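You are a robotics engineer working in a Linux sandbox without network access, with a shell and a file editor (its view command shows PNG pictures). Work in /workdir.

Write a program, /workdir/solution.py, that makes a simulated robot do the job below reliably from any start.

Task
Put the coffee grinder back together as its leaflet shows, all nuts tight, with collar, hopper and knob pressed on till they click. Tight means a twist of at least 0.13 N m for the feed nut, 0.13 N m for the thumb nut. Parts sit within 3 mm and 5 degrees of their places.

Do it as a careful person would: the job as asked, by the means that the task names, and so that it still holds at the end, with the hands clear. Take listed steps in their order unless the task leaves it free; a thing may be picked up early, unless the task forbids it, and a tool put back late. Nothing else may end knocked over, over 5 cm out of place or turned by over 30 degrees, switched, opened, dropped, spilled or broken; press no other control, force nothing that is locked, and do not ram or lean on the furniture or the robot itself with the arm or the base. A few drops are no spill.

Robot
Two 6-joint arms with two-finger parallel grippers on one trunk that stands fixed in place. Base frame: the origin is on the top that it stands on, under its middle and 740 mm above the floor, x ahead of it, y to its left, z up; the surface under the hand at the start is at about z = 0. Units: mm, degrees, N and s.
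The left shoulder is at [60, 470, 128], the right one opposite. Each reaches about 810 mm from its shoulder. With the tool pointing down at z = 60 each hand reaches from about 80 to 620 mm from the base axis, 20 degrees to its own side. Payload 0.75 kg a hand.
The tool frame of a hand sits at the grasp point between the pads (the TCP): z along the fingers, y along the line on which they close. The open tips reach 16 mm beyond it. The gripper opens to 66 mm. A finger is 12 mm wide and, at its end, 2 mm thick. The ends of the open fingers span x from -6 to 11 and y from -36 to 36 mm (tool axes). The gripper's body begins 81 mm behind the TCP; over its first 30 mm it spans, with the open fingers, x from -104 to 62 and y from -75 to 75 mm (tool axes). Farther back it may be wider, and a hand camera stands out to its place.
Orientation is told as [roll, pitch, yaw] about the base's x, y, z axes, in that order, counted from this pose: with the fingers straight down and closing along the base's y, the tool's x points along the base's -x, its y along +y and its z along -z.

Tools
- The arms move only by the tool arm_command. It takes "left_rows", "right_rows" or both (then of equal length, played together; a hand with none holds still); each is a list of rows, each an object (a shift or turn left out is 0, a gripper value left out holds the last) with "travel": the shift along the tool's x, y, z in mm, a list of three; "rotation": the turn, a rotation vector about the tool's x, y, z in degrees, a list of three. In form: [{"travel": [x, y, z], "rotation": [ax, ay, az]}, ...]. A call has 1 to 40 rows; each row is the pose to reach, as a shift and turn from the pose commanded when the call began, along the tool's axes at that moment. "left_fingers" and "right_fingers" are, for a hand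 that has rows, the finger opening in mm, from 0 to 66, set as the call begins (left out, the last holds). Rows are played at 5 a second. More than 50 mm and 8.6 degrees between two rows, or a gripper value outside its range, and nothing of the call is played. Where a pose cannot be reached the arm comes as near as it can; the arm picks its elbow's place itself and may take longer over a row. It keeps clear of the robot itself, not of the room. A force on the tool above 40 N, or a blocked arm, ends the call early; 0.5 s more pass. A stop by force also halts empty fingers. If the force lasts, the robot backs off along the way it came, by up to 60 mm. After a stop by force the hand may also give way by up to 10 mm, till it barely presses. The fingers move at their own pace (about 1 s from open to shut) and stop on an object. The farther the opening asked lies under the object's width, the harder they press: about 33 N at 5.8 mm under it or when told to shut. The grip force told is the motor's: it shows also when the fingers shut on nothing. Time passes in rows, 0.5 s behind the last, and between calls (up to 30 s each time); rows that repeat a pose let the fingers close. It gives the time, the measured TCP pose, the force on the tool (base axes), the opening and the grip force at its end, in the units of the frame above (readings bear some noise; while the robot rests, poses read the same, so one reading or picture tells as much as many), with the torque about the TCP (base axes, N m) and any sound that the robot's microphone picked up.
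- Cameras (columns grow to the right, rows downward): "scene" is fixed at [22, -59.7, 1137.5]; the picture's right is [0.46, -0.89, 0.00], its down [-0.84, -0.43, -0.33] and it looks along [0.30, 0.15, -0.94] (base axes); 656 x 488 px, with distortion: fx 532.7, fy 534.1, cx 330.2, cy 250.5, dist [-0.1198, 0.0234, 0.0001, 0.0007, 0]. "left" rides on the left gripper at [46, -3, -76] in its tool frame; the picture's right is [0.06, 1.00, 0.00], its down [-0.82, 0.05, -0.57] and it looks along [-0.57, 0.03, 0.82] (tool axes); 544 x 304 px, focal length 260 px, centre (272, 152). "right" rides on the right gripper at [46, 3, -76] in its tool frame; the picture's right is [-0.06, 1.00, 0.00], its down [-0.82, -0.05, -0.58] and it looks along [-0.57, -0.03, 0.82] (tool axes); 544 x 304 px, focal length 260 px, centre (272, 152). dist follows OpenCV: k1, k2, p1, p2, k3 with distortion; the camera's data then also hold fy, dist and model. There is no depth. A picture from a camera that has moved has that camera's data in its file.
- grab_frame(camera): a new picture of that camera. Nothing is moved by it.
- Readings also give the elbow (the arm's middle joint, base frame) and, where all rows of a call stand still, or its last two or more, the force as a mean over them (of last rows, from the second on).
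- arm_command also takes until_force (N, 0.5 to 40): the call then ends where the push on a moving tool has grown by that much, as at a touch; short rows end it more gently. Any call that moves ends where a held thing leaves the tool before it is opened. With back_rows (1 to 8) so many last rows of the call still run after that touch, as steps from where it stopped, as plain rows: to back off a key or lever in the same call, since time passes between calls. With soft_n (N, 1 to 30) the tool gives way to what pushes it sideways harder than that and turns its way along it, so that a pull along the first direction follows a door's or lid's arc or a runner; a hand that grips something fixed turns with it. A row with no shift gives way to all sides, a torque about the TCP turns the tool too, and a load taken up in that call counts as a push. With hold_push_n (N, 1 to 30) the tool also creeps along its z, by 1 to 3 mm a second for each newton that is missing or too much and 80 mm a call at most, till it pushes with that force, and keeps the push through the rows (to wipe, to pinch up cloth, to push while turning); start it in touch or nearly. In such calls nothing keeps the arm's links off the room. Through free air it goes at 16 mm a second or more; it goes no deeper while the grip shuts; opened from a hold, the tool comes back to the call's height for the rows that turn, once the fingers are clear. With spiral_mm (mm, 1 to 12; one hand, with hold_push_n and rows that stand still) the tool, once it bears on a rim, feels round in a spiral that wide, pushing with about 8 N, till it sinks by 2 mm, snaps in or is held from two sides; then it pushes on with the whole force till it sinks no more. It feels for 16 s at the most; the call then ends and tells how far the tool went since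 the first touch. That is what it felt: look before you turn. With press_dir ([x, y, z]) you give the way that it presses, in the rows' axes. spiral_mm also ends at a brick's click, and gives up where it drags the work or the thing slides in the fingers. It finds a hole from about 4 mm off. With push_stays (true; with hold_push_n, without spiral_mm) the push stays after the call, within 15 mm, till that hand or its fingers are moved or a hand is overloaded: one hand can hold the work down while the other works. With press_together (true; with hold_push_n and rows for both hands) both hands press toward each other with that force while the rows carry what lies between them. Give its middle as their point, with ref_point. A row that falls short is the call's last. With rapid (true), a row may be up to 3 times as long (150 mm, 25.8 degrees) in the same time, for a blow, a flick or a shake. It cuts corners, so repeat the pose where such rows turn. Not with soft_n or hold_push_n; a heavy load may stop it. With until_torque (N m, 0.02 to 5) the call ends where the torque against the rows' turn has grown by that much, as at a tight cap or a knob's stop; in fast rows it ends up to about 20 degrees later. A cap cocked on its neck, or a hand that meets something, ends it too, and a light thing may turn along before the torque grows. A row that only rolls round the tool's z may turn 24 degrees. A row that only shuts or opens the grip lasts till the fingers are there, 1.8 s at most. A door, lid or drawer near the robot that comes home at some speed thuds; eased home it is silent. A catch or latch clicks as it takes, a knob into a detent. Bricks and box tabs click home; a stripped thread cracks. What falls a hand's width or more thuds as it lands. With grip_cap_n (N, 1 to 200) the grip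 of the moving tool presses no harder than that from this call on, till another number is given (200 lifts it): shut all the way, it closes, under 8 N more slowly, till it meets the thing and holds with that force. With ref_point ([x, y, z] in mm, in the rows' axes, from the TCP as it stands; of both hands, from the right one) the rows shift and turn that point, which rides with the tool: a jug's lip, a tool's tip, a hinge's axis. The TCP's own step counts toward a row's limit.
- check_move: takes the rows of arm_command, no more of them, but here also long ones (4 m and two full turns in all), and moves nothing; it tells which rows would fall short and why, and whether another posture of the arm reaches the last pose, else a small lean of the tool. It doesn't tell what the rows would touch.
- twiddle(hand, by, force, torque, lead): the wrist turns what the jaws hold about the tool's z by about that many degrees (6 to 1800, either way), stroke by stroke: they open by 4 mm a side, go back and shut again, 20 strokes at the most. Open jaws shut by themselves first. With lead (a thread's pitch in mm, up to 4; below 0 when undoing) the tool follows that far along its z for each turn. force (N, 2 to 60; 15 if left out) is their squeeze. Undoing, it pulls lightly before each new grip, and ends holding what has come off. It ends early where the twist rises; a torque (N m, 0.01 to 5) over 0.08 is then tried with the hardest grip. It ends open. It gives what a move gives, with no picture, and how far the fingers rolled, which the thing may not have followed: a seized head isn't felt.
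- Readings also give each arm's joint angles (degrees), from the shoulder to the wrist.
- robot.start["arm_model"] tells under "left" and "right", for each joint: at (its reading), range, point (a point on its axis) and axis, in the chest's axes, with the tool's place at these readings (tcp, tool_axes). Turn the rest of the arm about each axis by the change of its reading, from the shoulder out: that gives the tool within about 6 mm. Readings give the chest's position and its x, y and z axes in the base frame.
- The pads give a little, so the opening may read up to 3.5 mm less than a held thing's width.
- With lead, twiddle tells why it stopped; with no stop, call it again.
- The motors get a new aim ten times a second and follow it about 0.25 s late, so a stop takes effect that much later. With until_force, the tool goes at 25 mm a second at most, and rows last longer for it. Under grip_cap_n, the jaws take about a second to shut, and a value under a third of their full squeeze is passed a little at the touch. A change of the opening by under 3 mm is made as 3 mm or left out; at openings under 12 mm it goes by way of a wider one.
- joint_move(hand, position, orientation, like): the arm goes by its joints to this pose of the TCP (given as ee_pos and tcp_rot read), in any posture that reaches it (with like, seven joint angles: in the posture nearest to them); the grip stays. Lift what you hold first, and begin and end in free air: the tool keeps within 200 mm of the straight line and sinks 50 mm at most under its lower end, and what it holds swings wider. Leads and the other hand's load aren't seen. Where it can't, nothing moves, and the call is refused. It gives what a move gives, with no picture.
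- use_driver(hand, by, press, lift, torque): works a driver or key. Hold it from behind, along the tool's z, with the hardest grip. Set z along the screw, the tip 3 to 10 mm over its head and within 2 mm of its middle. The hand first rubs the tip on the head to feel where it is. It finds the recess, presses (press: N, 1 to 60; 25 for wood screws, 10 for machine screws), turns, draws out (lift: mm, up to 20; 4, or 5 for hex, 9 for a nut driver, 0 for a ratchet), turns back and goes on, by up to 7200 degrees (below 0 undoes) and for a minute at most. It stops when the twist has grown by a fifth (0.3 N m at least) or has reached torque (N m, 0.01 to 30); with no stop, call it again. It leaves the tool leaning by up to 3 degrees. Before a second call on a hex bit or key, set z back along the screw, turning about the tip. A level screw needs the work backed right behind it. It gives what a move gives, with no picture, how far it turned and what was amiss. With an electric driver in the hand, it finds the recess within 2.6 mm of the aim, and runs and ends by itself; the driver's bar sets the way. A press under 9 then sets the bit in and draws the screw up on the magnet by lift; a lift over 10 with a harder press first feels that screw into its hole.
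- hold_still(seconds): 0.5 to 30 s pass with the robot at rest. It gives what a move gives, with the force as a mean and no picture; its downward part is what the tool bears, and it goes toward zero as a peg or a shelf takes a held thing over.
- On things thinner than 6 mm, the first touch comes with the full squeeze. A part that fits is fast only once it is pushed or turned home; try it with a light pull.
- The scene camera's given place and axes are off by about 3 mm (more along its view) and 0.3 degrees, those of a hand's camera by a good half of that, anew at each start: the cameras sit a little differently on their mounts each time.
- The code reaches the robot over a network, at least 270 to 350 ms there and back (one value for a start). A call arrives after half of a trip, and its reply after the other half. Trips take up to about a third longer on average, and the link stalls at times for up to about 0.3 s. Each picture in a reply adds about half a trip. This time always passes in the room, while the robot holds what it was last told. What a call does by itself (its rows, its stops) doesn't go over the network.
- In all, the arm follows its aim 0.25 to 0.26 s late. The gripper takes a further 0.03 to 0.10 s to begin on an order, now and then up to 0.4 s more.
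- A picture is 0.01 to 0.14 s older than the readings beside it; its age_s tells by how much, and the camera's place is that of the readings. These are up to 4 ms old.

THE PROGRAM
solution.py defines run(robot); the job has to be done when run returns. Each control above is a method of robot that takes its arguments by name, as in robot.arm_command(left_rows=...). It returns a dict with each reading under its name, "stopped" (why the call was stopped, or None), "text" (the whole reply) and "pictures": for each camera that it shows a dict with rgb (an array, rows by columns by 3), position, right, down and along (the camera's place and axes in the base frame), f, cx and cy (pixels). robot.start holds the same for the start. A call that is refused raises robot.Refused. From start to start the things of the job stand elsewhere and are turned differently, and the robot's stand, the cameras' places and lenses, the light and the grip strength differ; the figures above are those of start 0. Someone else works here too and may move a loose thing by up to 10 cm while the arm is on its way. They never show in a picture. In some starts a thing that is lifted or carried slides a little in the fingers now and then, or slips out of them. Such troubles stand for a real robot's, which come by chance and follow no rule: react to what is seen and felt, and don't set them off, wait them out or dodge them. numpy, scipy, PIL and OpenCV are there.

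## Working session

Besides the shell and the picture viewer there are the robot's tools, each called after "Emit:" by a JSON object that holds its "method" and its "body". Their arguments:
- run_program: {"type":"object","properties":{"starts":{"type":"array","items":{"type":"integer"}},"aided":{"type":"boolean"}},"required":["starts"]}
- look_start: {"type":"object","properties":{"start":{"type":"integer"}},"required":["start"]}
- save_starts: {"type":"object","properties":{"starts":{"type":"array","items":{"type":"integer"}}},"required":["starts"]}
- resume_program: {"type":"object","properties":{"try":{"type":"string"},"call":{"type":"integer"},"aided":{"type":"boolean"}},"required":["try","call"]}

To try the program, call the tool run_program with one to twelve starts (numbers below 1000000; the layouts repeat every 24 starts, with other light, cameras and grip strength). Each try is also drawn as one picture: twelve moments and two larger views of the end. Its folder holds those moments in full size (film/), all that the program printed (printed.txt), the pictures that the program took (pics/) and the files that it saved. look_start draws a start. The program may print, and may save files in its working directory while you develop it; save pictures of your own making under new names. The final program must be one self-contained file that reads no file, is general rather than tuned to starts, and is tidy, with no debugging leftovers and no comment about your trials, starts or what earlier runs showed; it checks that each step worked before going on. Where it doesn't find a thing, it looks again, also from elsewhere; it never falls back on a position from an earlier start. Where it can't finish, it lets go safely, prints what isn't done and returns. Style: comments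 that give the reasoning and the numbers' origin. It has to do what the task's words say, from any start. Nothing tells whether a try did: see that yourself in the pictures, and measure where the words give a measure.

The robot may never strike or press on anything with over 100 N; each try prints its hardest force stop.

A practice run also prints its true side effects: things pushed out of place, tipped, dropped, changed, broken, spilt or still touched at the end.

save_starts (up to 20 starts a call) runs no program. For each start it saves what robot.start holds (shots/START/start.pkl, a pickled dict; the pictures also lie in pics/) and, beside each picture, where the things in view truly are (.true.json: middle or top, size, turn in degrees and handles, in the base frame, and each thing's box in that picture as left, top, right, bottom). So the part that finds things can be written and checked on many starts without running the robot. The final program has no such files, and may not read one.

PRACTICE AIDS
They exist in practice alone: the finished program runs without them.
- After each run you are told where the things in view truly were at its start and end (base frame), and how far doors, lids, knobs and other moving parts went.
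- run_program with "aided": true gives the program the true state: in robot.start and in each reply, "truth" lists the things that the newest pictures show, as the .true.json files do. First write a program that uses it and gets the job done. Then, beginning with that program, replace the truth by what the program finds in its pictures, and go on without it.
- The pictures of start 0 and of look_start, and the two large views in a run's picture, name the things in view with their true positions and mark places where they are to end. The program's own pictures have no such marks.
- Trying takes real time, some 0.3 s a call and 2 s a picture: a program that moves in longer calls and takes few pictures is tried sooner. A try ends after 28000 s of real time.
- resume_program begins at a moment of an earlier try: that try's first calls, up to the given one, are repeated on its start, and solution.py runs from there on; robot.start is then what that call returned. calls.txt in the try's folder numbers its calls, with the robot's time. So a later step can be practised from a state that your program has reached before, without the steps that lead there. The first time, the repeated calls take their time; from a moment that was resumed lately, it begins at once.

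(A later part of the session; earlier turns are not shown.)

```bash
cd /workdir && cat src/a_head.py src/d_arm.py
```

```text
"""Put the coffee grinder back together, step by step as its leaflet shows.

Units are mm, degrees and newtons; joint angles alone are in radians. A pose is
a 4 x 4 matrix in the base frame.
"""
import functools
import itertools

import cv2
import numpy as np
from scipy.optimize import least_squares, linear_sum_assignment
from scipy.spatial.transform import Rotation


class Failed(Exception):
    """A step can't be done; the text says why."""


# ------------------------------------------------------------------ geometry

UP = np.array([0.0, 0.0, 1.0])
TOOL_DOWN = np.diag([-1.0, 1.0, -1.0])  # the tool's axes at roll = pitch = yaw = 0


def unit(v):
    return v / (np.linalg.norm(v, axis=-1, keepdims=True) + 1e-12)


def rot_y(a):
    c, s = np.cos(a), np.sin(a)
    return np.array([[c, 0, s], [0, 1, 0], [-s, 0, c]])


def rot_z(a):
    c, s = np.cos(a), np.sin(a)
    return np.array([[c, -s, 0], [s, c, 0], [0, 0, 1]])


def turn(vector):
    """The rotation matrix of a rotation vector in degrees."""
    return cv2.Rodrigues(np.radians(np.asarray(vector, float)))[0]


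def turn_of(R):
    """The rotation vector of a matrix, in degrees."""
    return Rotation.from_matrix(R).as_rotvec(degrees=True)


def pose(p=(0, 0, 0), R=np.eye(3)):
    T = np.eye(4)
    T[:3, :3], T[:3, 3] = R, p
    return T


def upright(x, y, z=0.0, yaw=0.0):
    return pose((x, y, z), rot_z(np.radians(yaw)))


def inv(T):
    return pose(-T[:3, :3].T @ T[:3, 3], T[:3, :3].T)


def apply(T, points):
    return np.asarray(points, float) @ T[:3, :3].T + T[:3, 3]


def shifted(T, by):
    return pose(T[:3, 3] + by, T[:3, :3])


def heading(v):
    return np.degrees(np.arctan2(v[1], v[0]))


def level(angle):
    """The level unit vector with that heading."""
    return np.array([np.cos(np.radians(angle)), np.sin(np.radians(angle)), 0.0])


def wrap(angle, period=360.0):
    return (angle + period / 2) % period - period / 2


def angle_between(a, b):
    return np.degrees(np.arccos(np.clip(unit(a) @ unit(b), -1, 1)))


def tool_axes(yaw, lean=0.0):
    """Fingers down, closing level; lean > 0 swings the tips ahead, toward the yaw, and
    the camera, which rides behind them, down."""
    return rot_z(np.radians(yaw)) @ rot_y(np.radians(-lean)) @ TOOL_DOWN


# ---------------------------------------------------------------- kinematics
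# Link lengths are those of robot.start["arm_model"] with all joints turned to zero.

SHOULDER = {"left": np.array([60.0, 470.0, 128.0]), "right": np.array([60.0, -470.0, 128.0])}
UPPER_ARM = np.array([59.55, 0.0, 300.0])
FOREARM = 300.0
HAND = 199.7  # wrist to TCP


def joints_of(side, angles):
    """Six angles from the seven told: the third is a dummy, and the left arm is mirrored."""
    q = np.radians(np.array(angles, float)[[0, 1, 3, 4, 5, 6]])
    if side == "left":
        q[[0, 3, 5]] *= -1
    return q


def links(side, q):
    """Elbow, wrist, tool pose and the six joint axes."""
    R1 = rot_z(q[0])
    R2 = R1 @ rot_y(q[1])
    R3 = R2 @ rot_y(q[2])
    R4 = R3 @ rot_z(q[3])
    R6 = R4 @ rot_y(q[4]) @ rot_z(q[5])
    elbow = SHOULDER[side] + R2 @ UPPER_ARM
    wrist = elbow + FOREARM * R3[:, 2]
    axes = np.array([UP, R1[:, 1], R1[:, 1], R3[:, 2], R4[:, 1], R6[:, 2]])
    return elbow, wrist, pose(wrist + HAND * R6[:, 2], R6), axes


def forward(side, q):
    return links(side, q)[2]


def jacobian(side, q, point):
    """Shift (mm) of a point that rides with the tool, and turn (degrees), per joint."""
    elbow, wrist, _, axes = links(side, q)
    pivots = np.array([SHOULDER[side], SHOULDER[side], elbow, wrist, wrist, wrist])
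    return np.vstack([np.cross(axes, point - pivots).T, np.degrees(axes.T)])


def inverse(side, T):
    """The joint angles with the elbow up and the wrist bent down, or None out of reach."""
    w = T[:3, 3] - HAND * T[:3, 2] - SHOULDER[side]
    upper, kink = np.linalg.norm(UPPER_ARM), np.arctan2(UPPER_ARM[0], UPPER_ARM[2])
    c = (w @ w - upper ** 2 - FOREARM ** 2) / (2 * upper * FOREARM)
    if abs(c) > 1:
        return None
    bend = np.arccos(c)
    waist = np.arctan2(w[1], w[0])
    shoulder = (np.arctan2(np.hypot(w[0], w[1]), w[2]) - kink
                - np.arctan2(FOREARM * np.sin(bend), upper + FOREARM * c))
    M = (rot_z(waist) @ rot_y(shoulder + bend + kink)).T @ T[:3, :3]
    return np.array([waist, shoulder, bend + kink, np.arctan2(M[1, 2], M[0, 2]),
                     np.arccos(np.clip(M[2, 2], -1, 1)), np.arctan2(M[2, 1], -M[2, 0])])


# ---------------------------------------------------------------------- arms

# Joint ranges with a few degrees to spare. The elbow is kept off straight (11 degrees)
# and the wrist off its singularity (0), where the arm would swing round.
LOWEST = np.radians([-170, -95, 27, -170, 14, -170])
HIGHEST = np.radians([170, 67, 165, 170, 121, 170])
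# Friction: how far each joint stops short of its command, from moves back and forth.
PLAY = np.radians([0.16, 0.95, 0.33, 0.16, 0.24, 0.1])
STIFFNESS = 1000 * np.array([43, 265, 227, 10.4, 37.1, 10.4])  # N mm a radian
NO_LOAD = np.zeros((0, 4))


class Stopped(Failed):
    """A move ended early."""


def sag(side, q):
    """How far the joints hang beyond their command; fitted to free moves."""
    reach = np.hypot(*(forward(side, q)[:2, 3] - SHOULDER[side][:2]))
    return np.radians([0, 0.17 + 0.0019 * reach, 0.4, 0, 0, 0])


def between(a, b, t):
    """The pose that share of the way from a to b."""
    return pose(a[:3, 3] + t * (b[:3, 3] - a[:3, 3]),
                turn(t * turn_of(b[:3, :3] @ a[:3, :3].T)) @ a[:3, :3])


def joint_line(stops):
    """Joint angles every 2 degrees along straight joint moves through these stops."""
    return np.vstack([stops[0]] + [
        np.linspace(a, b, 2 + int(np.degrees(np.abs(b - a).max()) / 2))[1:]
        for a, b in zip(stops, stops[1:])])


def load_of(shape, hold):
    """A held shape as balls in the tool frame."""
    points = apply(hold, shape.rims[0][::3])
    return np.column_stack([points, np.ones(len(points))])


class Arm:
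    """One arm. Its poses are true ones, not those of its readings; joint angles are as read."""

    def __init__(self, robot, side):
        self.robot, self.side = robot, side
        self.lag = np.zeros(6)  # the share of PLAY taken up, from the last motion
        self.strain = np.zeros(6)  # how far the command lies beyond what the hand touches
        self.heard = ""
        self.carry(None)
        self.take(robot.start)
        self.told_mount = inv(self.read) @ camera_pose(robot.start["pictures"][side])
        self.camera_seat = self.told_mount
        self.set_errors(np.zeros(len(ERROR_SPREAD)))

    def set_errors(self, errors):
        self.errors = errors
        self.offset = np.radians(errors[:6])
        self.mount = pose(self.camera_seat[:3, 3] + errors[6:9],
                          turn(errors[9:12]) @ self.camera_seat[:3, :3])
        self.stand = (pose(SHOULDER[self.side] + errors[12:15], turn([*errors[15:], 0]))
                      @ pose(-SHOULDER[self.side]))

    def carry(self, thing, hold=None):
        """Keep in mind what the hand holds, and its pose in the tool frame."""
        self.held, self.hold = thing, hold
        self.load = load_of(thing.shape, hold) if thing else NO_LOAD

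    # ---- readings

    def take(self, reply):
        def value(name):
            return reply[f"{self.side}_{name}"]

        turned = Rotation.from_euler("xyz", value("tcp_rot"), degrees=True).as_matrix()
        self.read = pose(value("ee_pos"), turned @ TOOL_DOWN)
        # The pose is told more finely than the joints are.
        told, solved = joints_of(self.side, value("joint angles")), inverse(self.side, self.read)
        self.q = solved if solved is not None and np.abs(solved - told).max() < 0.05 else told
        self.width, self.force = value("gripper_width"), np.array(value("wrist_force"))
        self.reply = reply
        self.heard += " ".join(line for line in reply["text"].splitlines() if "sound" in line or "click" in line)
        return reply

    def pose_at(self, q):
        return self.stand @ forward(self.side, q + self.offset)

    def joints_for(self, T):
        q = inverse(self.side, inv(self.stand) @ T)
        return None if q is None else q - self.offset

    @property
    def tool(self):
        return self.pose_at(self.q)

    def look(self):
        return View(self, self.robot.grab_frame(camera=self.side)["pictures"][self.side])

    # ---- planning

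    def solve(self, T):
        """Joint angles for a pose, or None where the arm can't take it."""
        q = self.joints_for(T)
        return None if q is None or (q < LOWEST).any() or (q > HIGHEST).any() else q

    def balls(self, q, width, load):
        """The upper arm's knee, the forearm, the hand and its load, in the base frame."""
        elbow, wrist, T, _ = links(self.side, q + self.offset)
        knee = SHOULDER[self.side] + rot_z(q[0]) @ rot_y(q[1]) @ (UPPER_ARM * UP)
        middles = np.vstack([knee, elbow + np.outer(np.linspace(0, 1, 7), wrist - elbow)])
        return np.vstack([np.column_stack([middles, np.full(8, 38.0)]),
                          moved(self.stand @ T, np.vstack([hand_balls(width), load]))])

    def gap(self, q, solids, width):
        """The room left round the arm and its load."""
        balls = self.balls(q, width, self.load)
        return min(solids.gaps(balls).min(), (balls[:, 2] - balls[:, 3]).min())

    def raised(self, q, height):
        """The arm with its wrist that much higher, drawn in where it has to be."""
        T = forward(self.side, q)
        inward = -level(np.degrees(q[0]))
        for back in range(0, 301, 20):
            found = inverse(self.side, shifted(T, height * UP + back * inward))
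            if found is not None and found[2] > min(q[2], np.radians(45)):
                return np.clip(found, LOWEST, HIGHEST)
        return q

    def route(self, goal, solids, width):
        """A joint path with 25 mm of room, or as much as its two ends leave."""
        start = self.q
        ends = [self.gap(q, solids, width) for q in (start, goal)]
        best = -np.inf, None
        heights = (0, 40, 90, 150, 220, 300)
        for swing, first, last in sorted(itertools.product((0, 20, -20, 40, -40), heights, heights),
                                         key=lambda way: 10 * abs(way[0]) + way[1] + way[2]):
            # Up, perhaps aside by the waist, over, and down again.
            a, b = (self.raised(q, up) if up else q for q, up in ((start, first), (goal, last)))
            aside = np.radians([swing, 0, 0, 0, 0, 0])
            path = joint_line([start, a, a + aside, b + aside, b, goal])
            tips = np.array([forward(self.side, q)[:3, 3] for q in path])
            along = np.r_[0, np.cumsum(np.linalg.norm(np.diff(tips, axis=0), axis=1))]
            # The room asked for grows away from the ends, where the arm is fast.
            need = np.minimum(25, np.minimum(ends[0] - 2 + 0.15 * along,
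                                             ends[1] - 2 + 0.15 * (along[-1] - along)))
            worst = np.inf
            for q, room in zip(path, need):
                worst = min(worst, self.gap(q, solids, width) - room)
                if worst < best[0]:
                    break
            if worst >= 0:
                return path
            best = max(best, (worst, path), key=lambda b: b[0])
        if best[0] < -12:
            raise Failed(f"the {self.side} arm finds no free way")
        return best[1]

    # ---- moving

    def command(self, rows, fingers=None, **options):
        options[f"{self.side}_rows"] = rows
        if fingers is not None:
            options[f"{self.side}_fingers"] = float(np.clip(fingers, 0, 66))
        return self.take(self.robot.arm_command(**options))

    def rows_through(self, path, strains, lags=None):
        """Rows that bring the joints to these angles, allowing for sag and friction."""
        def commanded():
            return forward(self.side, q - sag(self.side, q) + self.lag * PLAY + self.strain)

        q = self.q
        start, rows = inv(commanded()), []
        for k, (wanted, self.strain) in enumerate(zip(path, strains)):
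            moves = np.abs(wanted - q) > np.radians(0.04)
            self.lag = lags[k] if lags else np.where(moves, np.sign(wanted - q), self.lag)
            q = wanted
            step = start @ commanded()
            rows.append({"travel": step[:3, 3].tolist(),
                         "rotation": turn_of(step[:3, :3]).tolist()})
        return rows

    def check(self, reply):
        if reply["stopped"]:
            # The robot has taken the measured pose for its command.
            self.lag, self.strain = np.zeros(6), sag(self.side, self.q)
            raise Stopped(reply["stopped"])

    def follow(self, path, fingers=None, pace=1.0, strain=None, **options):
        """Run along a dense joint path, easing in and out.

        With a strain, the hand is expected to touch something: the command ends that far
        beyond the path, and what the joints then fall short is kept in mind, so that the
        next free move can take it back.
        """
        poses = [forward(self.side, q) for q in path]
        # At full pace a row takes 28 mm, 5.5 degrees of turn or 6 of a joint, which
        # leaves room under the robot's limits for taking up the play.
        effort = np.cumsum([0] + [
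            max(np.linalg.norm(b[:3, 3] - a[:3, 3]) / 28,
                np.linalg.norm(turn_of(b[:3, :3] @ a[:3, :3].T)) / 5.5,
                np.degrees(np.abs(qb - qa).max()) / 6, 1e-6) / pace
            for a, b, qa, qb in zip(poses, poses[1:], path, path[1:])])
        change = (0 if strain is None else strain) - self.strain
        count = max(effort[-1] - 1.3, np.degrees(np.abs(change).max()) - 1, 0)
        steps = np.r_[0.5, np.ones(int(np.ceil(count))), 0.6, 0.2]
        shares = np.cumsum(steps) / steps.sum()
        stops = np.column_stack([np.interp(shares * effort[-1], effort, joint)
                                 for joint in np.transpose(path)])
        strains = self.strain + np.outer(shares, change)
        # 30 rows turn by less than half a circle, so their rotation vectors don't wrap.
        for part in np.array_split(np.arange(len(stops)), -(-len(stops) // 30)):
            self.check(self.command(self.rows_through(stops[part], strains[part]), fingers, **options))
            fingers = None
        if strain is not None:
            self.strain = self.strain + stops[-1] - self.q

    def strain_for(self, force, point):
        """The joints are springs: this strain pushes a point of the room with that force,
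        and with no torque, where a command that merely lies deeper would tip the hand."""
        return jacobian(self.side, self.q + self.offset, point)[:3].T @ force / STIFFNESS

    def relax(self):
        """Take the strain and the friction's lag out of the command, so that the hand stays
        where it is when it lets go."""
        self.strain, self.lag = self.strain + self.lag * PLAY, np.zeros(6)
        self.follow([self.q, self.q])

    def travel(self, T, solids, fingers=None):
        """Go to a pose round the obstacles."""
        goal = self.solve(T)
        if goal is None:
            raise Failed(f"a pose is out of the {self.side} arm's reach")
        self.follow(self.route(goal, solids, max(self.width, fingers or 0)), fingers)

    def line(self, T, fingers=None, pace=0.6, strain=None, **options):
        """Go straight to a pose."""
        start = self.tool
        count = 2 + int(np.linalg.norm(T[:3, 3] - start[:3, 3]) / 5
                        + np.linalg.norm(turn_of(T[:3, :3] @ start[:3, :3].T)) / 3)
        path = [self.joints_for(between(start, T, t)) for t in np.linspace(0, 1, count)[1:]]
        if any(q is None for q in path):
            raise Failed(f"a line leaves the {self.side} arm's reach")
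        self.follow(np.unwrap([self.q] + path, axis=0), fingers, pace, strain, **options)

    def downward(self):
        """The joints' turns for a millimetre straight down, and their lag on that way.

        A joint that hardly takes part is left in the middle of its play: there friction holds
        it against the command's jitter, which is most of a millimetre.
        """
        J = jacobian(self.side, self.q + self.offset, self.tool[:3, 3])
        down = np.linalg.solve(J, [0, 0, -1, 0, 0, 0])
        return down, np.sign(down) * (np.abs(down) > np.radians(0.025))

    def settle(self, T, point, side, height, angle, tries=4):
        """Hop up and come down again, till a point of the tool is within these tolerances of
        where a pose puts it. Coming from above, no joint has to turn back on the way further down."""
        scale = 1 / np.array([side, side, height, angle, angle, 2 * angle])
        for _ in range(tries):
            now = self.tool
            at = apply(now, point)
            error = scale * np.r_[apply(T, point) - at, turn_of(T[:3, :3] @ now[:3, :3].T)]
            if max(np.hypot(*error[:2]), abs(error[2]), np.hypot(*error[3:5]), abs(error[5])) < 1:
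                return
            down, lag = self.downward()
            J = scale[:, None] * jacobian(self.side, self.q + self.offset, at)
            # The shoulder has the most play, so it is stirred only where that can't be helped.
            for K in (J * [1, abs(lag[1]), 1, 1, 1, 1], J):
                step = np.linalg.solve(K.T @ K + 400 * np.eye(6), K.T @ error)
                if np.linalg.norm(K @ step - error) < 0.7:
                    break
            first = np.where(lag, -lag, np.sign(step) * (np.abs(step) > np.radians(0.03)))
            path = self.q + step - np.outer([5, 5, 2.5, 0.8, 0], down)
            self.check(self.command(self.rows_through(path, 0 * path, [first] * 2 + [lag] * 3)))

    def sink(self, by):
        """Command the hand that far straight down from where it is; it may touch something."""
        down, lag = self.downward()
        path = self.q + np.outer([0.4, 0.75, 0.93, 1], by * down)
        self.check(self.command(self.rows_through(path, 0 * path, [lag] * 4)))
        self.strain = path[-1] - self.q

    def roll(self, to, step, point=(0, 0, 0), **options):
        """Turn the last joint to an angle, so many degrees a row. Tells if that ended early."""
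        by = to - np.degrees(self.q[5])
        rows = [{"rotation": [0, 0, angle]} for angle in np.linspace(0, by, int(abs(by) / step) + 2)[1:]]
        if np.any(point):
            options["ref_point"] = list(map(float, point))
        try:
            self.check(self.command(rows, **options))
        except Stopped as stop:
            if "torque" not in str(stop):
                raise
            return True
        return False

    def twist(self, torque, point):
        """Wind the last joint's command on till the motor holds that torque. Tells if it does."""
        held = 0.0
        for _ in range(8):
            by = np.degrees(1000 * (torque + 0.04 - held) / STIFFNESS[5])
            self.check(self.command([{"rotation": [0, 0, by]}] * 4, ref_point=point.tolist()))
            held = -np.array(self.reply[f"{self.side}_torque"]) @ self.read[:3, 2]
            note("twist", by, held, np.degrees(self.q[5]))
            if held > torque:
                return True
        return False

    def fingers(self, width, **options):
        return self.command([{"travel": [0, 0, 0]}] * 3, width, **options)

    def aim(self, target, distance, R, off=24.0):
        """The pose in which the camera sees a target that far away, that many degrees off
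        the tool's z: at 24 it shows between the open fingers."""
        ray = R @ [-np.sin(np.radians(off)), 0, np.cos(np.radians(off))]
        return pose(target - distance * ray - R @ self.mount[:3, 3], R)
```

```bash
cd /workdir && cat src/i_job.py
```

```text
# ------------------------------------------------------------------- the job

# Where the hands look from, and their turn and lean there: five ways at each station show
# the whole table and bring out every joint's error.
STATIONS = {"left": ((250, 440), (430, 300), (180, 240), (290, 100)),
            "right": ((280, -280), (400, -170), (190, -150))}
GLANCES = ((-120, 5), (-65, -15), (-10, 10), (45, -12), (100, 12))
PARKS = {"left": pose((250, 410, 310), tool_axes(0)), "right": pose((250, -470, 310), tool_axes(0))}
# Till the room has been seen: everything under 200 mm, and the nearest that walls may be.
UNSEEN = Solids(STAND, [(pose((300, 0, 100)), (300, 700, 100)),
                        (pose((300, 675, 400)), (900, 100, 900)),
                        (pose((810, 0, 400)), (100, 900, 900))])


# With the hand upright over a stud, the elbow is nearly straight at 525 mm from the shoulder.
EASY_REACH = 512
# Where a part is aimed, try after try: the holes have a millimetre or so of play.
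ASIDE = [0 * UP] * 2 + [1.4 * level(a) for a in (0, 120, 240)] + [
    2.4 * level(a) for a in (60, 180, 300, 0, 120, 240)]


def farthest_stud(base):
    return np.linalg.norm(apply(base, [(*stud, 0) for stud in STUDS])[:, :2]
                          - SHOULDER["left"][:2], axis=1).max()


class Lost(Failed):
    """A part isn't where it was thought to be."""


class Job:
    def __init__(self, robot):
        self.arms = [Arm(robot, side) for side in ("left", "right")]
        self.left, self.right = self.arms
        self.room, self.grinder, self.loose = UNSEEN, None, []

    def solids(self, without=None):
        around = self.room + Solids([c for thing in self.loose if thing is not without
                                     for c in thing.cylinders()])
        return around + self.grinder.solids() if self.grinder else around

    def park(self, arm):
        if np.linalg.norm(arm.tool[:3, 3] - PARKS[arm.side][:3, 3]) > 40:
            arm.travel(PARKS[arm.side], self.solids(), 66)

    def use(self, arm):
        """Only one arm at a time works over the table."""
        for other in self.arms:
            if other is not arm:
                self.park(other)

    # ---- looking

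    def survey(self):
        views, solids = [], self.solids()
        for arm, mirror in ((self.right, 1), (self.left, -1)):
            self.use(arm)
            for k, station in enumerate(STATIONS[arm.side]):
                outward = heading(station - SHOULDER[arm.side][:2])
                for turned, lean in GLANCES[::1 if k % 2 else -1]:
                    for height in (270, 310):
                        T = pose((*station, height), tool_axes(outward + mirror * turned, lean))
                        q = arm.solve(T)
                        if q is not None and arm.gap(q, solids, 66) > 15:
                            arm.travel(T, solids, 66)
                            views.append(arm.look())
                            break
        return views

    def missing(self):
        """The kinds of the parts that are neither in the grinder nor known on the table."""
        wanted = [kind for kind, _ in STEPS]
        for thing in self.grinder.parts + self.loose:
            wanted.remove(thing.kind)
        return wanted

    def find(self, table, views, fallen):
        """Look for the missing parts among the lumps that nothing known accounts for."""
        known = self.solids()
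        lumps = [(point, radius) for point, radius in table.blobs()
                 if known.gaps(np.array([[*point, 0]]))[0] > 5 and radius < 70
                 and point[1] > self.tape - 60]
        self.loose += find_parts(table, lumps, self.missing(), views, [self.grinder.screen], fallen)

    def begin(self):
        views = self.survey()
        for arm in self.arms:
            own = [view for view in views if view.arm is arm]
            seat_camera(arm, own)
            arm.white = np.median([np.median(view.rgb[view.free > 0], 0) for view in own], 0)
        calibrate(self.arms, views)
        table = TableMap(views)
        self.tape, self.room = table.room()
        self.grinder = Grinder(find_base(table, views, BASE))
        self.find(table, views, False)
        refine(self.arms, views, self.grinder, self.loose)

    def look_again(self):
        """Survey the table anew, for what has been moved or has fallen."""
        views = self.survey()
        table, screens = TableMap(views), [self.grinder.screen]
        self.grinder.pose = find_base(table, views, self.grinder.shape)
        for thing in list(self.loose):
            near = best_views(views, thing.middle, thing.shape.radius, screens, 6)
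            score = near and search(thing.shape, [thing.pose], near, grid(3, 1), screens)[1]
            if near and (score < 0.3 or off_colour(thing.kind, thing.pose, near) > 2.5):
                note("gone", thing.kind.name, score)
                self.loose.remove(thing)
        count = len(self.loose)
        self.find(table, views, True)
        for thing in self.loose[count:]:
            note("found", thing.kind.name, thing.middle, thing.tilt)

    def locate(self, thing, view, reach=6):
        """Measure a loose thing anew in a close picture."""
        screens = [self.grinder.screen] + [
            other.screen for other in self.loose
            if other is not thing and np.linalg.norm(other.middle - thing.middle) < 120]
        poses = [thing.pose]
        if thing.tilt > 20 or not thing.kind.round:
            yaws = [-10, -5, 0, 5, 10] + ([170, 180, 190] if thing.tilt > 20 else [])
            poses = [pose(thing.middle, turn(yaw * UP)) @ shifted(thing.pose, -thing.middle)
                     for yaw in yaws]
        T, score = search(thing.shape, poses, [view], grid(reach, 1), screens)
        T, share, _ = fit(thing.shape, T, [view], (2, 2, 0.3, 0, 0, 4), screens)
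        note("locate", thing.kind.name, score, share, T[:3, 3] - thing.pose[:3, 3],
             off_colour(thing.kind, T, [view]), view=view, items=[(thing.shape, T)])
        if min(score, share) < 0.25:
            raise Lost(f"the {thing.kind.name} is not where it was")
        thing.pose = T

    def locate_grinder(self, views, screens=(), reach=5, yaws=(0,)):
        grinder = self.grinder
        T, score = search(grinder.shape, [grinder.pose @ upright(0, 0, 0, yaw) for yaw in yaws],
                          views, grid(reach, min(reach / 5, 3)), screens)
        T, share, error = fit(grinder.shape, T, views, (2, 2, 0.5, 0, 0, 1), screens)
        note("grinder", score, share, T[:3, 3] - grinder.pose[:3, 3],
             wrap(heading(T[:, 0]) - heading(grinder.pose[:, 0])), error[[0, 1, 2, 5]],
             view=views[0], items=[(grinder.shape, T)] + list(screens), screens=screens)
        if score < 0.25:
            raise Lost("the grinder is not where it was")
        grinder.pose = T

    def views_of(self, point, count):
        """Pictures of a place from the left hand, from several sides."""
        arm, solids, views = self.left, self.solids(), []
        self.use(arm)
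        outward = heading(point - SHOULDER["left"])
        for turned, lean in ((0, 0), (50, 0), (-50, 0), (25, 15), (-25, 15), (0, 30)):
            T = arm.aim(point, 230, tool_axes(outward + turned, lean))
            q = arm.solve(T)
            if len(views) < count and q is not None and arm.gap(q, solids, 66) > 15:
                arm.travel(T, solids, 66)
                views.append(arm.look())
        if not views:
            raise Lost("the hand can't get a look at the grinder")
        return views

    def measure_hold(self, arm, view):
        """Where a part sits in the hand. The pads keep it in their middle plane, but it may
        slide along them and swing about the line between them."""
        kind, hold, axes = arm.held.kind, arm.hold, view.tool[:3, :3]
        pivot = apply(view.tool, GRIP)
        start = view.tool @ hold
        poses = [pose(pivot, turn(k * axes[:, 1])) @ shifted(start, -pivot) for k in (0, -4, 4)]
        T, score = search(kind.shape, poses, [view], np.outer(np.arange(-3, 3.1, 0.5), axes[:, 0]))
        T, share, error = fit(kind.shape, T, [view], (2, 0.5, 1, 1, 3, 1.5), axes=axes)
        arm.carry(arm.held, inv(view.tool) @ T)
        note("hold", kind.name, score, share, arm.hold[:3, 3] - hold[:3, 3],
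             turn_of(arm.hold[:3, :3] @ hold[:3, :3].T), error, arm.width, view=view, items=[(kind.shape, T)])

    # ---- taking and setting down

    def take(self, arm, grasp):
        """Pick a loose thing up."""
        thing = grasp.thing
        self.use(arm)
        arm.travel(grasp.backed(), self.solids(), grasp.opening)
        self.locate(thing, arm.look())
        arm.line(grasp.backed(12))
        arm.settle(grasp.backed(12), GRIP, 1.5, 3.0, 2.0, 2)
        arm.line(grasp.tool, pace=0.3)
        arm.settle(grasp.tool, GRIP, 1.0, 0.9, 2.0, 3)
        arm.fingers(0)
        note("shut", arm.width, grasp.width, inv(grasp.tool)[:3] @ arm.tool[:, 3])
        if not -4 < arm.width - grasp.width < 2.5:
            self.let_go(arm, grasp.opening, grasp.backed()[:3, 3] - arm.tool[:3, 3])
            raise Lost(f"the fingers did not close on the {thing.kind.name}")
        hold = inv(arm.tool) @ thing.pose
        hold[1, 3] -= apply(hold, [0, 0, grasp.height])[1]
        self.loose.remove(thing)
        arm.carry(thing, hold)
        arm.line(shifted(arm.tool, 30 * UP), pace=0.4)
        self.measure_hold(arm, arm.look())

    def lower(self, arm, tool, entry=0.0, beyond=5.0):
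        """Lower the hand toward a pose till it is there or rests on something. Returns the
        height that is left.

        A millimetre of lead makes 0.8 N. The lead is short till the part is past the rim at
        that entry height: a harder push there would swing it round in the fingers.
        """
        left, resting_for = (arm.tool - tool)[2, 3], 0
        while resting_for < 2 and left > 0.5 - beyond:
            arm.sink(min(6 if left > entry - 2 else 11, left + beyond))
            before, left = left, (arm.tool - tool)[2, 3]
            note("lower", (arm.tool - tool)[:3, 3], arm.force)
            resting_for = resting_for + 1 if before - left < 0.8 else 0
            if resting_for and left < 1.5:
                break
        return left

    def let_go(self, arm, opening, way_out):
        arm.relax()
        arm.fingers(opening)
        arm.carry(None)
        arm.line(shifted(arm.tool, way_out), pace=0.4)

    def spots(self, arm, thing, solids):
        """Bare places that both this arm and the left one reach well, the best first."""
        points = np.array([(x, y, 15, 0) for x in range(90, 480, 10) for y in range(-150, 560, 10)])
        room = np.minimum(solids.gaps(points), solids.gaps(points + [0, 0, thing.shape.height, 0]))
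        room -= thing.shape.radius
        own, left = (np.linalg.norm(points[:, :2] - SHOULDER[side][:2], axis=1)
                     for side in (arm.side, "left"))
        good = (np.minimum(room, 70) - 0.25 * np.maximum(own - 470, 0) - 0.4 * np.maximum(left - 470, 0)
                - 0.5 * np.maximum(260 - left, 0)
                - 0.3 * np.maximum(180 - np.linalg.norm(points[:, :2], axis=1), 0)  # the pole
                - 0.03 * np.linalg.norm(points[:, :2] - thing.middle[:2], axis=1))
        found = []
        for k in np.argsort(-good):
            if room[k] > 20 and left[k] < 545 and all(
                    np.linalg.norm(points[k, :2] - other) > 45 for other, _ in found):
                found.append((points[k, :2], 0.1 * (good[k] - 70)))
                if len(found) == 5:
                    break
        return found

    def set_down(self, arm, goal):
        """Put what the hand holds on the table."""
        thing = arm.held
        arm.travel(shifted(goal @ inv(arm.hold), 25 * UP), self.solids())
        self.measure_hold(arm, arm.look())
        tool = aligned(goal, arm.hold, arm.tool) @ inv(arm.hold)
        arm.line(shifted(tool, 6 * UP), pace=0.4)
        arm.settle(shifted(tool, 6 * UP), GRIP, 2.0, 3.0, 1.5, 2)
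        self.lower(arm, tool, beyond=2.5)
        thing.pose = shifted(goal, (arm.tool - tool)[:3, 3] * [1, 1, 0])
        self.let_go(arm, min(66, arm.width + 11), -45 * arm.tool[:3, 2])
        self.loose.append(thing)

    def in_the_way(self, swept, but=None):
        return [thing for thing in self.loose if thing is not but
                and swept.gaps(moved(thing.pose, load_of(thing.shape, np.eye(4)))).min() < 8]

    def stage(self, thing, keep_clear=Solids(), patience=2):
        """One move toward having a thing stand where the left hand can take it from above.

        Where no hand can stand it up at once, it is laid where that will be easy; where no
        hand gets at it, a neighbour is moved away.
        """
        solids = self.solids(thing)
        for tilt in (0, 90) if thing.tilt > 20 else (0,):
            plans = []
            for arm in self.arms:
                spots = self.spots(arm, thing, solids + keep_clear)
                plans.append((*best_pair(grasps(arm, thing, solids), lambda hold, width: best_rest(
                    arm, thing.kind, hold, width, spots, tilt, solids)), arm))
            good, grasp, goal, arm = max(plans, key=lambda p: p[0])
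            if grasp:
                note("stage", thing.kind.name, arm.side, good, grasp.yaw, grasp.lean, grasp.width, goal[:3, 3], tilt)
                self.take(arm, grasp)
                return self.set_down(arm, goal)
        options = []
        for arm in self.arms if patience else ():
            for grasp in grasps(arm, thing, self.room + self.grinder.solids()):
                swept = shadow([grasp.tool, grasp.backed(20), grasp.backed()], grasp.opening)
                blocking = self.in_the_way(swept, thing)
                if blocking:
                    options.append((grasp.merit - 6 * len(blocking), blocking[0], swept))
        if not options:
            raise Failed(f"no hand can bring the {thing.kind.name} nearer")
        _, neighbour, swept = max(options, key=lambda o: o[0])
        self.stage(neighbour, keep_clear + swept, patience - 1)

    def free_hands(self):
        """After a mishap: get clear of things, and set down what is still held."""
        for arm in self.arms:
            if arm.held and arm.width > 3:
                arm.line(shifted(arm.tool, 35 * UP), pace=0.4)
                solids = self.solids()
                spots = self.spots(arm, arm.held, solids)
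                # A part that has swung in the fingers may have to be let go a little too high.
                for tilt, drop in itertools.product(arm.held.kind.rests, (0, 4)):
                    hold = arm.hold @ pose((0, 0, -drop))
                    goal = best_rest(arm, arm.held.kind, hold, arm.width, spots, tilt, solids)[1]
                    if goal is not None:
                        self.set_down(arm, goal)
                        break
                else:
                    raise Failed(f"there is no room to set the {arm.held.kind.name} down")
            elif arm.gap(arm.q, self.solids(), arm.width) < 15:
                self.let_go(arm, min(66, arm.width + 6), -30 * arm.tool[:3, 2])
            arm.carry(None)

    # ---- making room for the nuts

    def plan_slide(self):
        """The best way to push the base toward the left shoulder: the hand's first pose, the
        shift, the room that this takes and the things that stand in it."""
        arm, grinder, plans = self.right, self.grinder, []
        fixed = self.room + grinder.solids()
        for angle, swung in itertools.product(range(80, 151, 10), (0, -12)):
            way = level(angle)
            length = next((s for s in range(0, 200, 5) if farthest_stud(
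                shifted(grinder.pose, s * way)) < EASY_REACH - 15), None)
            if length is None:
                continue
            # The open fingers cradle the tower 35 mm over the table, too low to tip the base;
            # the hand leans till its body clears the tower's top.
            R = tool_axes(angle + swung, 55)
            tool = pose(grinder.pose[:3, 3] - 51 * way + 35 * UP - R @ GRIP, R)
            stops = [s * way for s in np.linspace(0, length, 5)]
            plates = [shifted(grinder.pose @ pose(PLATE_MIDDLE), by) for by in stops]
            corners = apply(shifted(grinder.pose, stops[-1]), PLATE_CORNERS)
            good = min(merit(arm, [shifted(tool, by - 15 * way) for by in (0, 40 * UP)], fixed, 50, 5),
                       merit(arm, [shifted(tool, stops[-1])], self.room, 50, 5))
            good -= 0.3 * max(45 - self.room.gaps(np.column_stack([corners, np.zeros(4)])).min(), 0)
            if good > -np.inf:
                swept = (shadow([shifted(tool, by) for by in [-20 * way] + stops], 50)
                         + Solids(boxes=[(T, (*PLATE_HALF + 8, 200)) for T in plates]))
                blocking = self.in_the_way(swept)
                plans.append((good - 5 * len(blocking) - 0.05 * length + 0.25 * swung,
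                              tool, stops[-1], swept, blocking))
        if not plans:
            raise Failed("the base can't be pushed into the left hand's reach")
        return max(plans, key=lambda p: p[0])[1:]

    def slide_base(self):
        """A nut is turned with the hand upright, which shortens its reach. Where the studs are
        too far for that, the right hand pushes the base nearer."""
        for _ in range(14):
            if farthest_stud(self.grinder.pose) < EASY_REACH:
                return
            tool, shift, swept, blocking = self.plan_slide()
            note("slide", shift, heading(tool[:3, 2]), [t.kind.name for t in blocking])
            if blocking:
                self.stage(blocking[0], swept)
                continue
            arm, way = self.right, unit(shift)
            self.use(arm)
            arm.travel(shifted(tool, 40 * UP - 15 * way), self.solids(), 50)
            arm.line(shifted(tool, -12 * way), pace=0.4)
            mark(self, "push", tool=tool, shift=shift)
            gone, length = -8.0, np.linalg.norm(shift)
            for _ in range(40):
                # Each call adds what the soft joints fell short by, till the base gives way.
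                arm.line(shifted(tool, (gone + 12) * way), pace=0.3, strain=arm.strain)
                gone = (apply(arm.tool, GRIP) - apply(tool, GRIP)) @ way
                note("push", gone, apply(arm.tool, GRIP) - apply(tool, GRIP) - gone * way,
                     turn_of(arm.tool[:3, :3] @ tool[:3, :3].T), arm.force, np.degrees(arm.strain))
                if gone > length - 6 or np.linalg.norm(arm.force) > 36:
                    break
            self.grinder.pose = shifted(self.grinder.pose, apply(arm.tool, GRIP) * [1, 1, 0]
                                        + 50 * way - self.grinder.pose[:3, 3])
            arm.line(shifted(arm.tool, -16 * way), pace=0.3)
            arm.line(shifted(arm.tool, 50 * UP - 10 * way), pace=0.4)
            self.locate_grinder(self.views_of(apply(self.grinder.pose, [20, 0, 70]), 3),
                                reach=27, yaws=range(-21, 22, 3))
        raise Failed("the base can't be pushed into the left hand's reach")

    # ---- the leaflet's steps

    def fetch(self, kind, seat):
        """Take a part of that kind in the left hand, in a way that suits its seat. Returns the
        hand's pose at the seat."""
        arm, goal = self.left, self.grinder.pose @ seat
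        for _ in range(7):
            things = [thing for thing in self.loose if thing.kind is kind]
            if not things:
                raise Lost(f"no {kind.name} is to be seen")
            plans = [(-np.inf, None, None)]
            for thing in (thing for thing in things if thing.tilt < 20):
                solids = self.solids(thing)
                options = [g for g in grasps(arm, thing, solids) if not (kind in NUTS and g.lean)]
                plans.append(best_pair(options, lambda hold, width: best_spin(
                    arm, goal, hold, range(0, 360, 10 if kind.round else 120),
                    functools.partial(way_in, kind, self.grinder), solids, min(66, width + 4))))
            good, grasp, spun = max(plans, key=lambda p: p[0])
            if grasp:
                note("fetch", kind.name, good, grasp.yaw, grasp.lean, grasp.merit,
                     heading(spun[:, 0]) - heading(goal[:, 0]))
                tool = spun @ inv(grasp.hold)
                self.take(arm, grasp)
                return tool
            self.stage(min(things, key=lambda t: (t.tilt > 20, np.linalg.norm(t.middle - SHOULDER["left"]))))
        raise Failed(f"the {kind.name} can't be taken so that it can be put in")

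    def sight(self, seat, tool):
        """Measure the held part and the grinder in one picture, so that what the arm is off by
        cancels. Returns the hand's pose that seats the part."""
        arm = self.left
        view, kind = arm.look(), arm.held.kind
        self.measure_hold(arm, view)
        self.locate_grinder([view], [(kind.shape, view.tool @ arm.hold)])
        return aligned(self.grinder.pose @ seat, arm.hold, tool, kind.round) @ inv(arm.hold)

    def insert(self, kind, seat, tool):
        """Lower the held part into its place; where it lands on a rim, try again a little aside.
        Returns how high over its seat it rests."""
        arm = self.left
        arm.travel(way_in(kind, self.grinder, tool)[0], self.solids())
        for aside in ASIDE:
            tool = shifted(self.sight(seat, tool), aside)
            over = shifted(tool, (kind.entry + 4) * UP)
            arm.line(over, pace=0.4)
            arm.settle(over, arm.hold[:3, 3], 0.6, 2.0, 1.0, 6)
            note("over", (arm.tool - tool)[:3, 3], turn_of(arm.tool[:3, :3] @ tool[:3, :3].T))
            if kind is BURR:
                left = kind.rest + self.lower(arm, shifted(tool, kind.rest * UP), 0, 1)
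            else:
                left = self.lower(arm, tool, kind.entry)
            note("rests", kind.name, left, arm.heard)
            if left < kind.rest + 2.2:
                return left
            arm.line(shifted(over, 6 * UP), pace=0.4)
        raise Failed(f"the {kind.name} does not go into its place")

    def press(self, kind, seat):
        """Push the held part straight down, harder and harder, till it clicks."""
        arm, point = self.left, (self.grinder.pose @ seat)[:3, 3]
        tool = arm.tool
        for force in (12, 17, 22, 26, 30, 34):
            if "click" in arm.heard:
                return
            arm.line(shifted(tool, (arm.tool - tool)[2, 3] * UP), strain=arm.strain_for(-force * UP, point))
            note("press", force, (arm.tool - tool)[:3, 3], turn_of(arm.tool[:3, :3] @ tool[:3, :3].T), arm.force, arm.heard)
        if "click" not in arm.heard:
            note("NO CLICK", show=True)

    def screw(self, kind, seat, height):
        """Run down the nut that the hand holds on its thread, that high over its seat, and
        tighten it."""
        arm, nut = self.left, (self.grinder.pose @ seat)[:3, 3]

        def grip_anew(at, point):
            arm.relax()
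            arm.fingers(kind.grip_width + 9)
            arm.carry(None)
            arm.roll(at, 22)
            R = tool_axes(heading(-arm.tool[:3, 0]))
            T = pose(nut + (max(height, 0) + kind.grip_height) * UP - R @ point, R)
            arm.settle(T, point, 0.8, 1.5, 1.5)
            arm.fingers(0)
            note("grip", inv(T)[:3] @ arm.tool[:, 3], arm.width)

        arm.line(arm.tool, strain=arm.strain_for(-3 * UP, nut))
        for _ in range(16):
            before = np.degrees(arm.q[5])
            seated = arm.roll(160, 16, until_torque=0.14)
            height -= PITCH * (np.degrees(arm.q[5]) - before) / 360
            note("stroke", np.degrees(arm.q[5]) - before, height, seated, arm.reply["left_torque"][2], arm.heard)
            if seated:
                # Off their middle the pads squeeze the nut out before the twist is reached.
                grip_anew(-50, GRIP)
                stopped = arm.roll(50, 3, GRIP, until_torque=0.18)
                note("tighten", np.degrees(arm.q[5]) + 50, stopped, arm.reply["left_torque"][2], arm.heard)
                if stopped and arm.twist(0.19, GRIP):
                    return
            grip_anew(-160, NUT_GRIP)
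        raise Failed(f"the {kind.name} does not get tight")

    def inspect(self, kind, seat, view):
        """Where a part is seen to be, in the grinder's frame, and how sure that is."""
        grinder = self.grinder
        self.locate_grinder([view], [(kind.shape, grinder.pose @ seat)])
        T, score = search(kind.shape, [grinder.pose @ shifted(seat, z * UP) for z in (0, 2, 4, 7, 10)],
                          [view], grid(2, 0.5), [grinder.screen])
        T, share, error = fit(kind.shape, T, [view], (1, 1, 2, 2, 2, 1), [grinder.screen])
        colour = off_colour(kind, T, [view])
        T = inv(grinder.pose) @ T
        note("inspect", kind.name, score, share, colour, T[:3, 3] - seat[:3, 3], angle_between(T[:3, 2], UP),
             error, view=view, items=[(kind.shape, grinder.pose @ T)], screens=[grinder.screen])
        return T, share

    def put_in(self, kind, seat):
        arm = self.left
        tool = self.fetch(kind, seat)
        mark(self, "fetched", tool=tool)
        arm.heard = ""
        left = self.insert(kind, seat, tool)
        mark(self, "touch", left=left)
        if kind in NUTS:
            self.screw(kind, seat, left)
        elif kind in PRESSED:
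            self.press(kind, seat)
        self.let_go(arm, min(66, kind.grip_width + 4), way_out(kind, arm.tool))
        arm.fingers(66)
        self.inspect(kind, seat, arm.look())
        self.grinder.add(Thing(kind, seat))
        mark(self, "seated")

    def persist(self, step, *arguments):
        """Do a step; after a mishap, look round and begin it anew."""
        for tries_left in range(4, -1, -1):
            try:
                return step(*arguments)
            except (Lost, Stopped) as mishap:
                note("MISHAP", mishap, show=True)
                if not tries_left:
                    raise
            self.free_hands()
            self.look_again()
            mark(self, "again")

    def assemble(self):
        self.persist(self.slide_base)
        for kind, seat in STEPS[len(self.grinder.parts):]:
            self.persist(self.put_in, kind, seat)

    def withdraw(self):
        self.free_hands()
        for arm in self.arms:
            self.park(arm)


def run(robot):
    job = Job(robot)
    try:
        job.begin()
        mark(job, "begun")
        job.assemble()
        print("The grinder is put together.")
    except (Failed, robot.Refused) as trouble:
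        done = len(job.grinder.parts) if job.grinder else 0
        print(f"Stopped: {trouble}. Not put in:", ", ".join(kind.name for kind, _ in STEPS[done:]))
    try:
        job.withdraw()
    except (Failed, robot.Refused) as trouble:
        print(f"The hands are not clear: {trouble}.")
```

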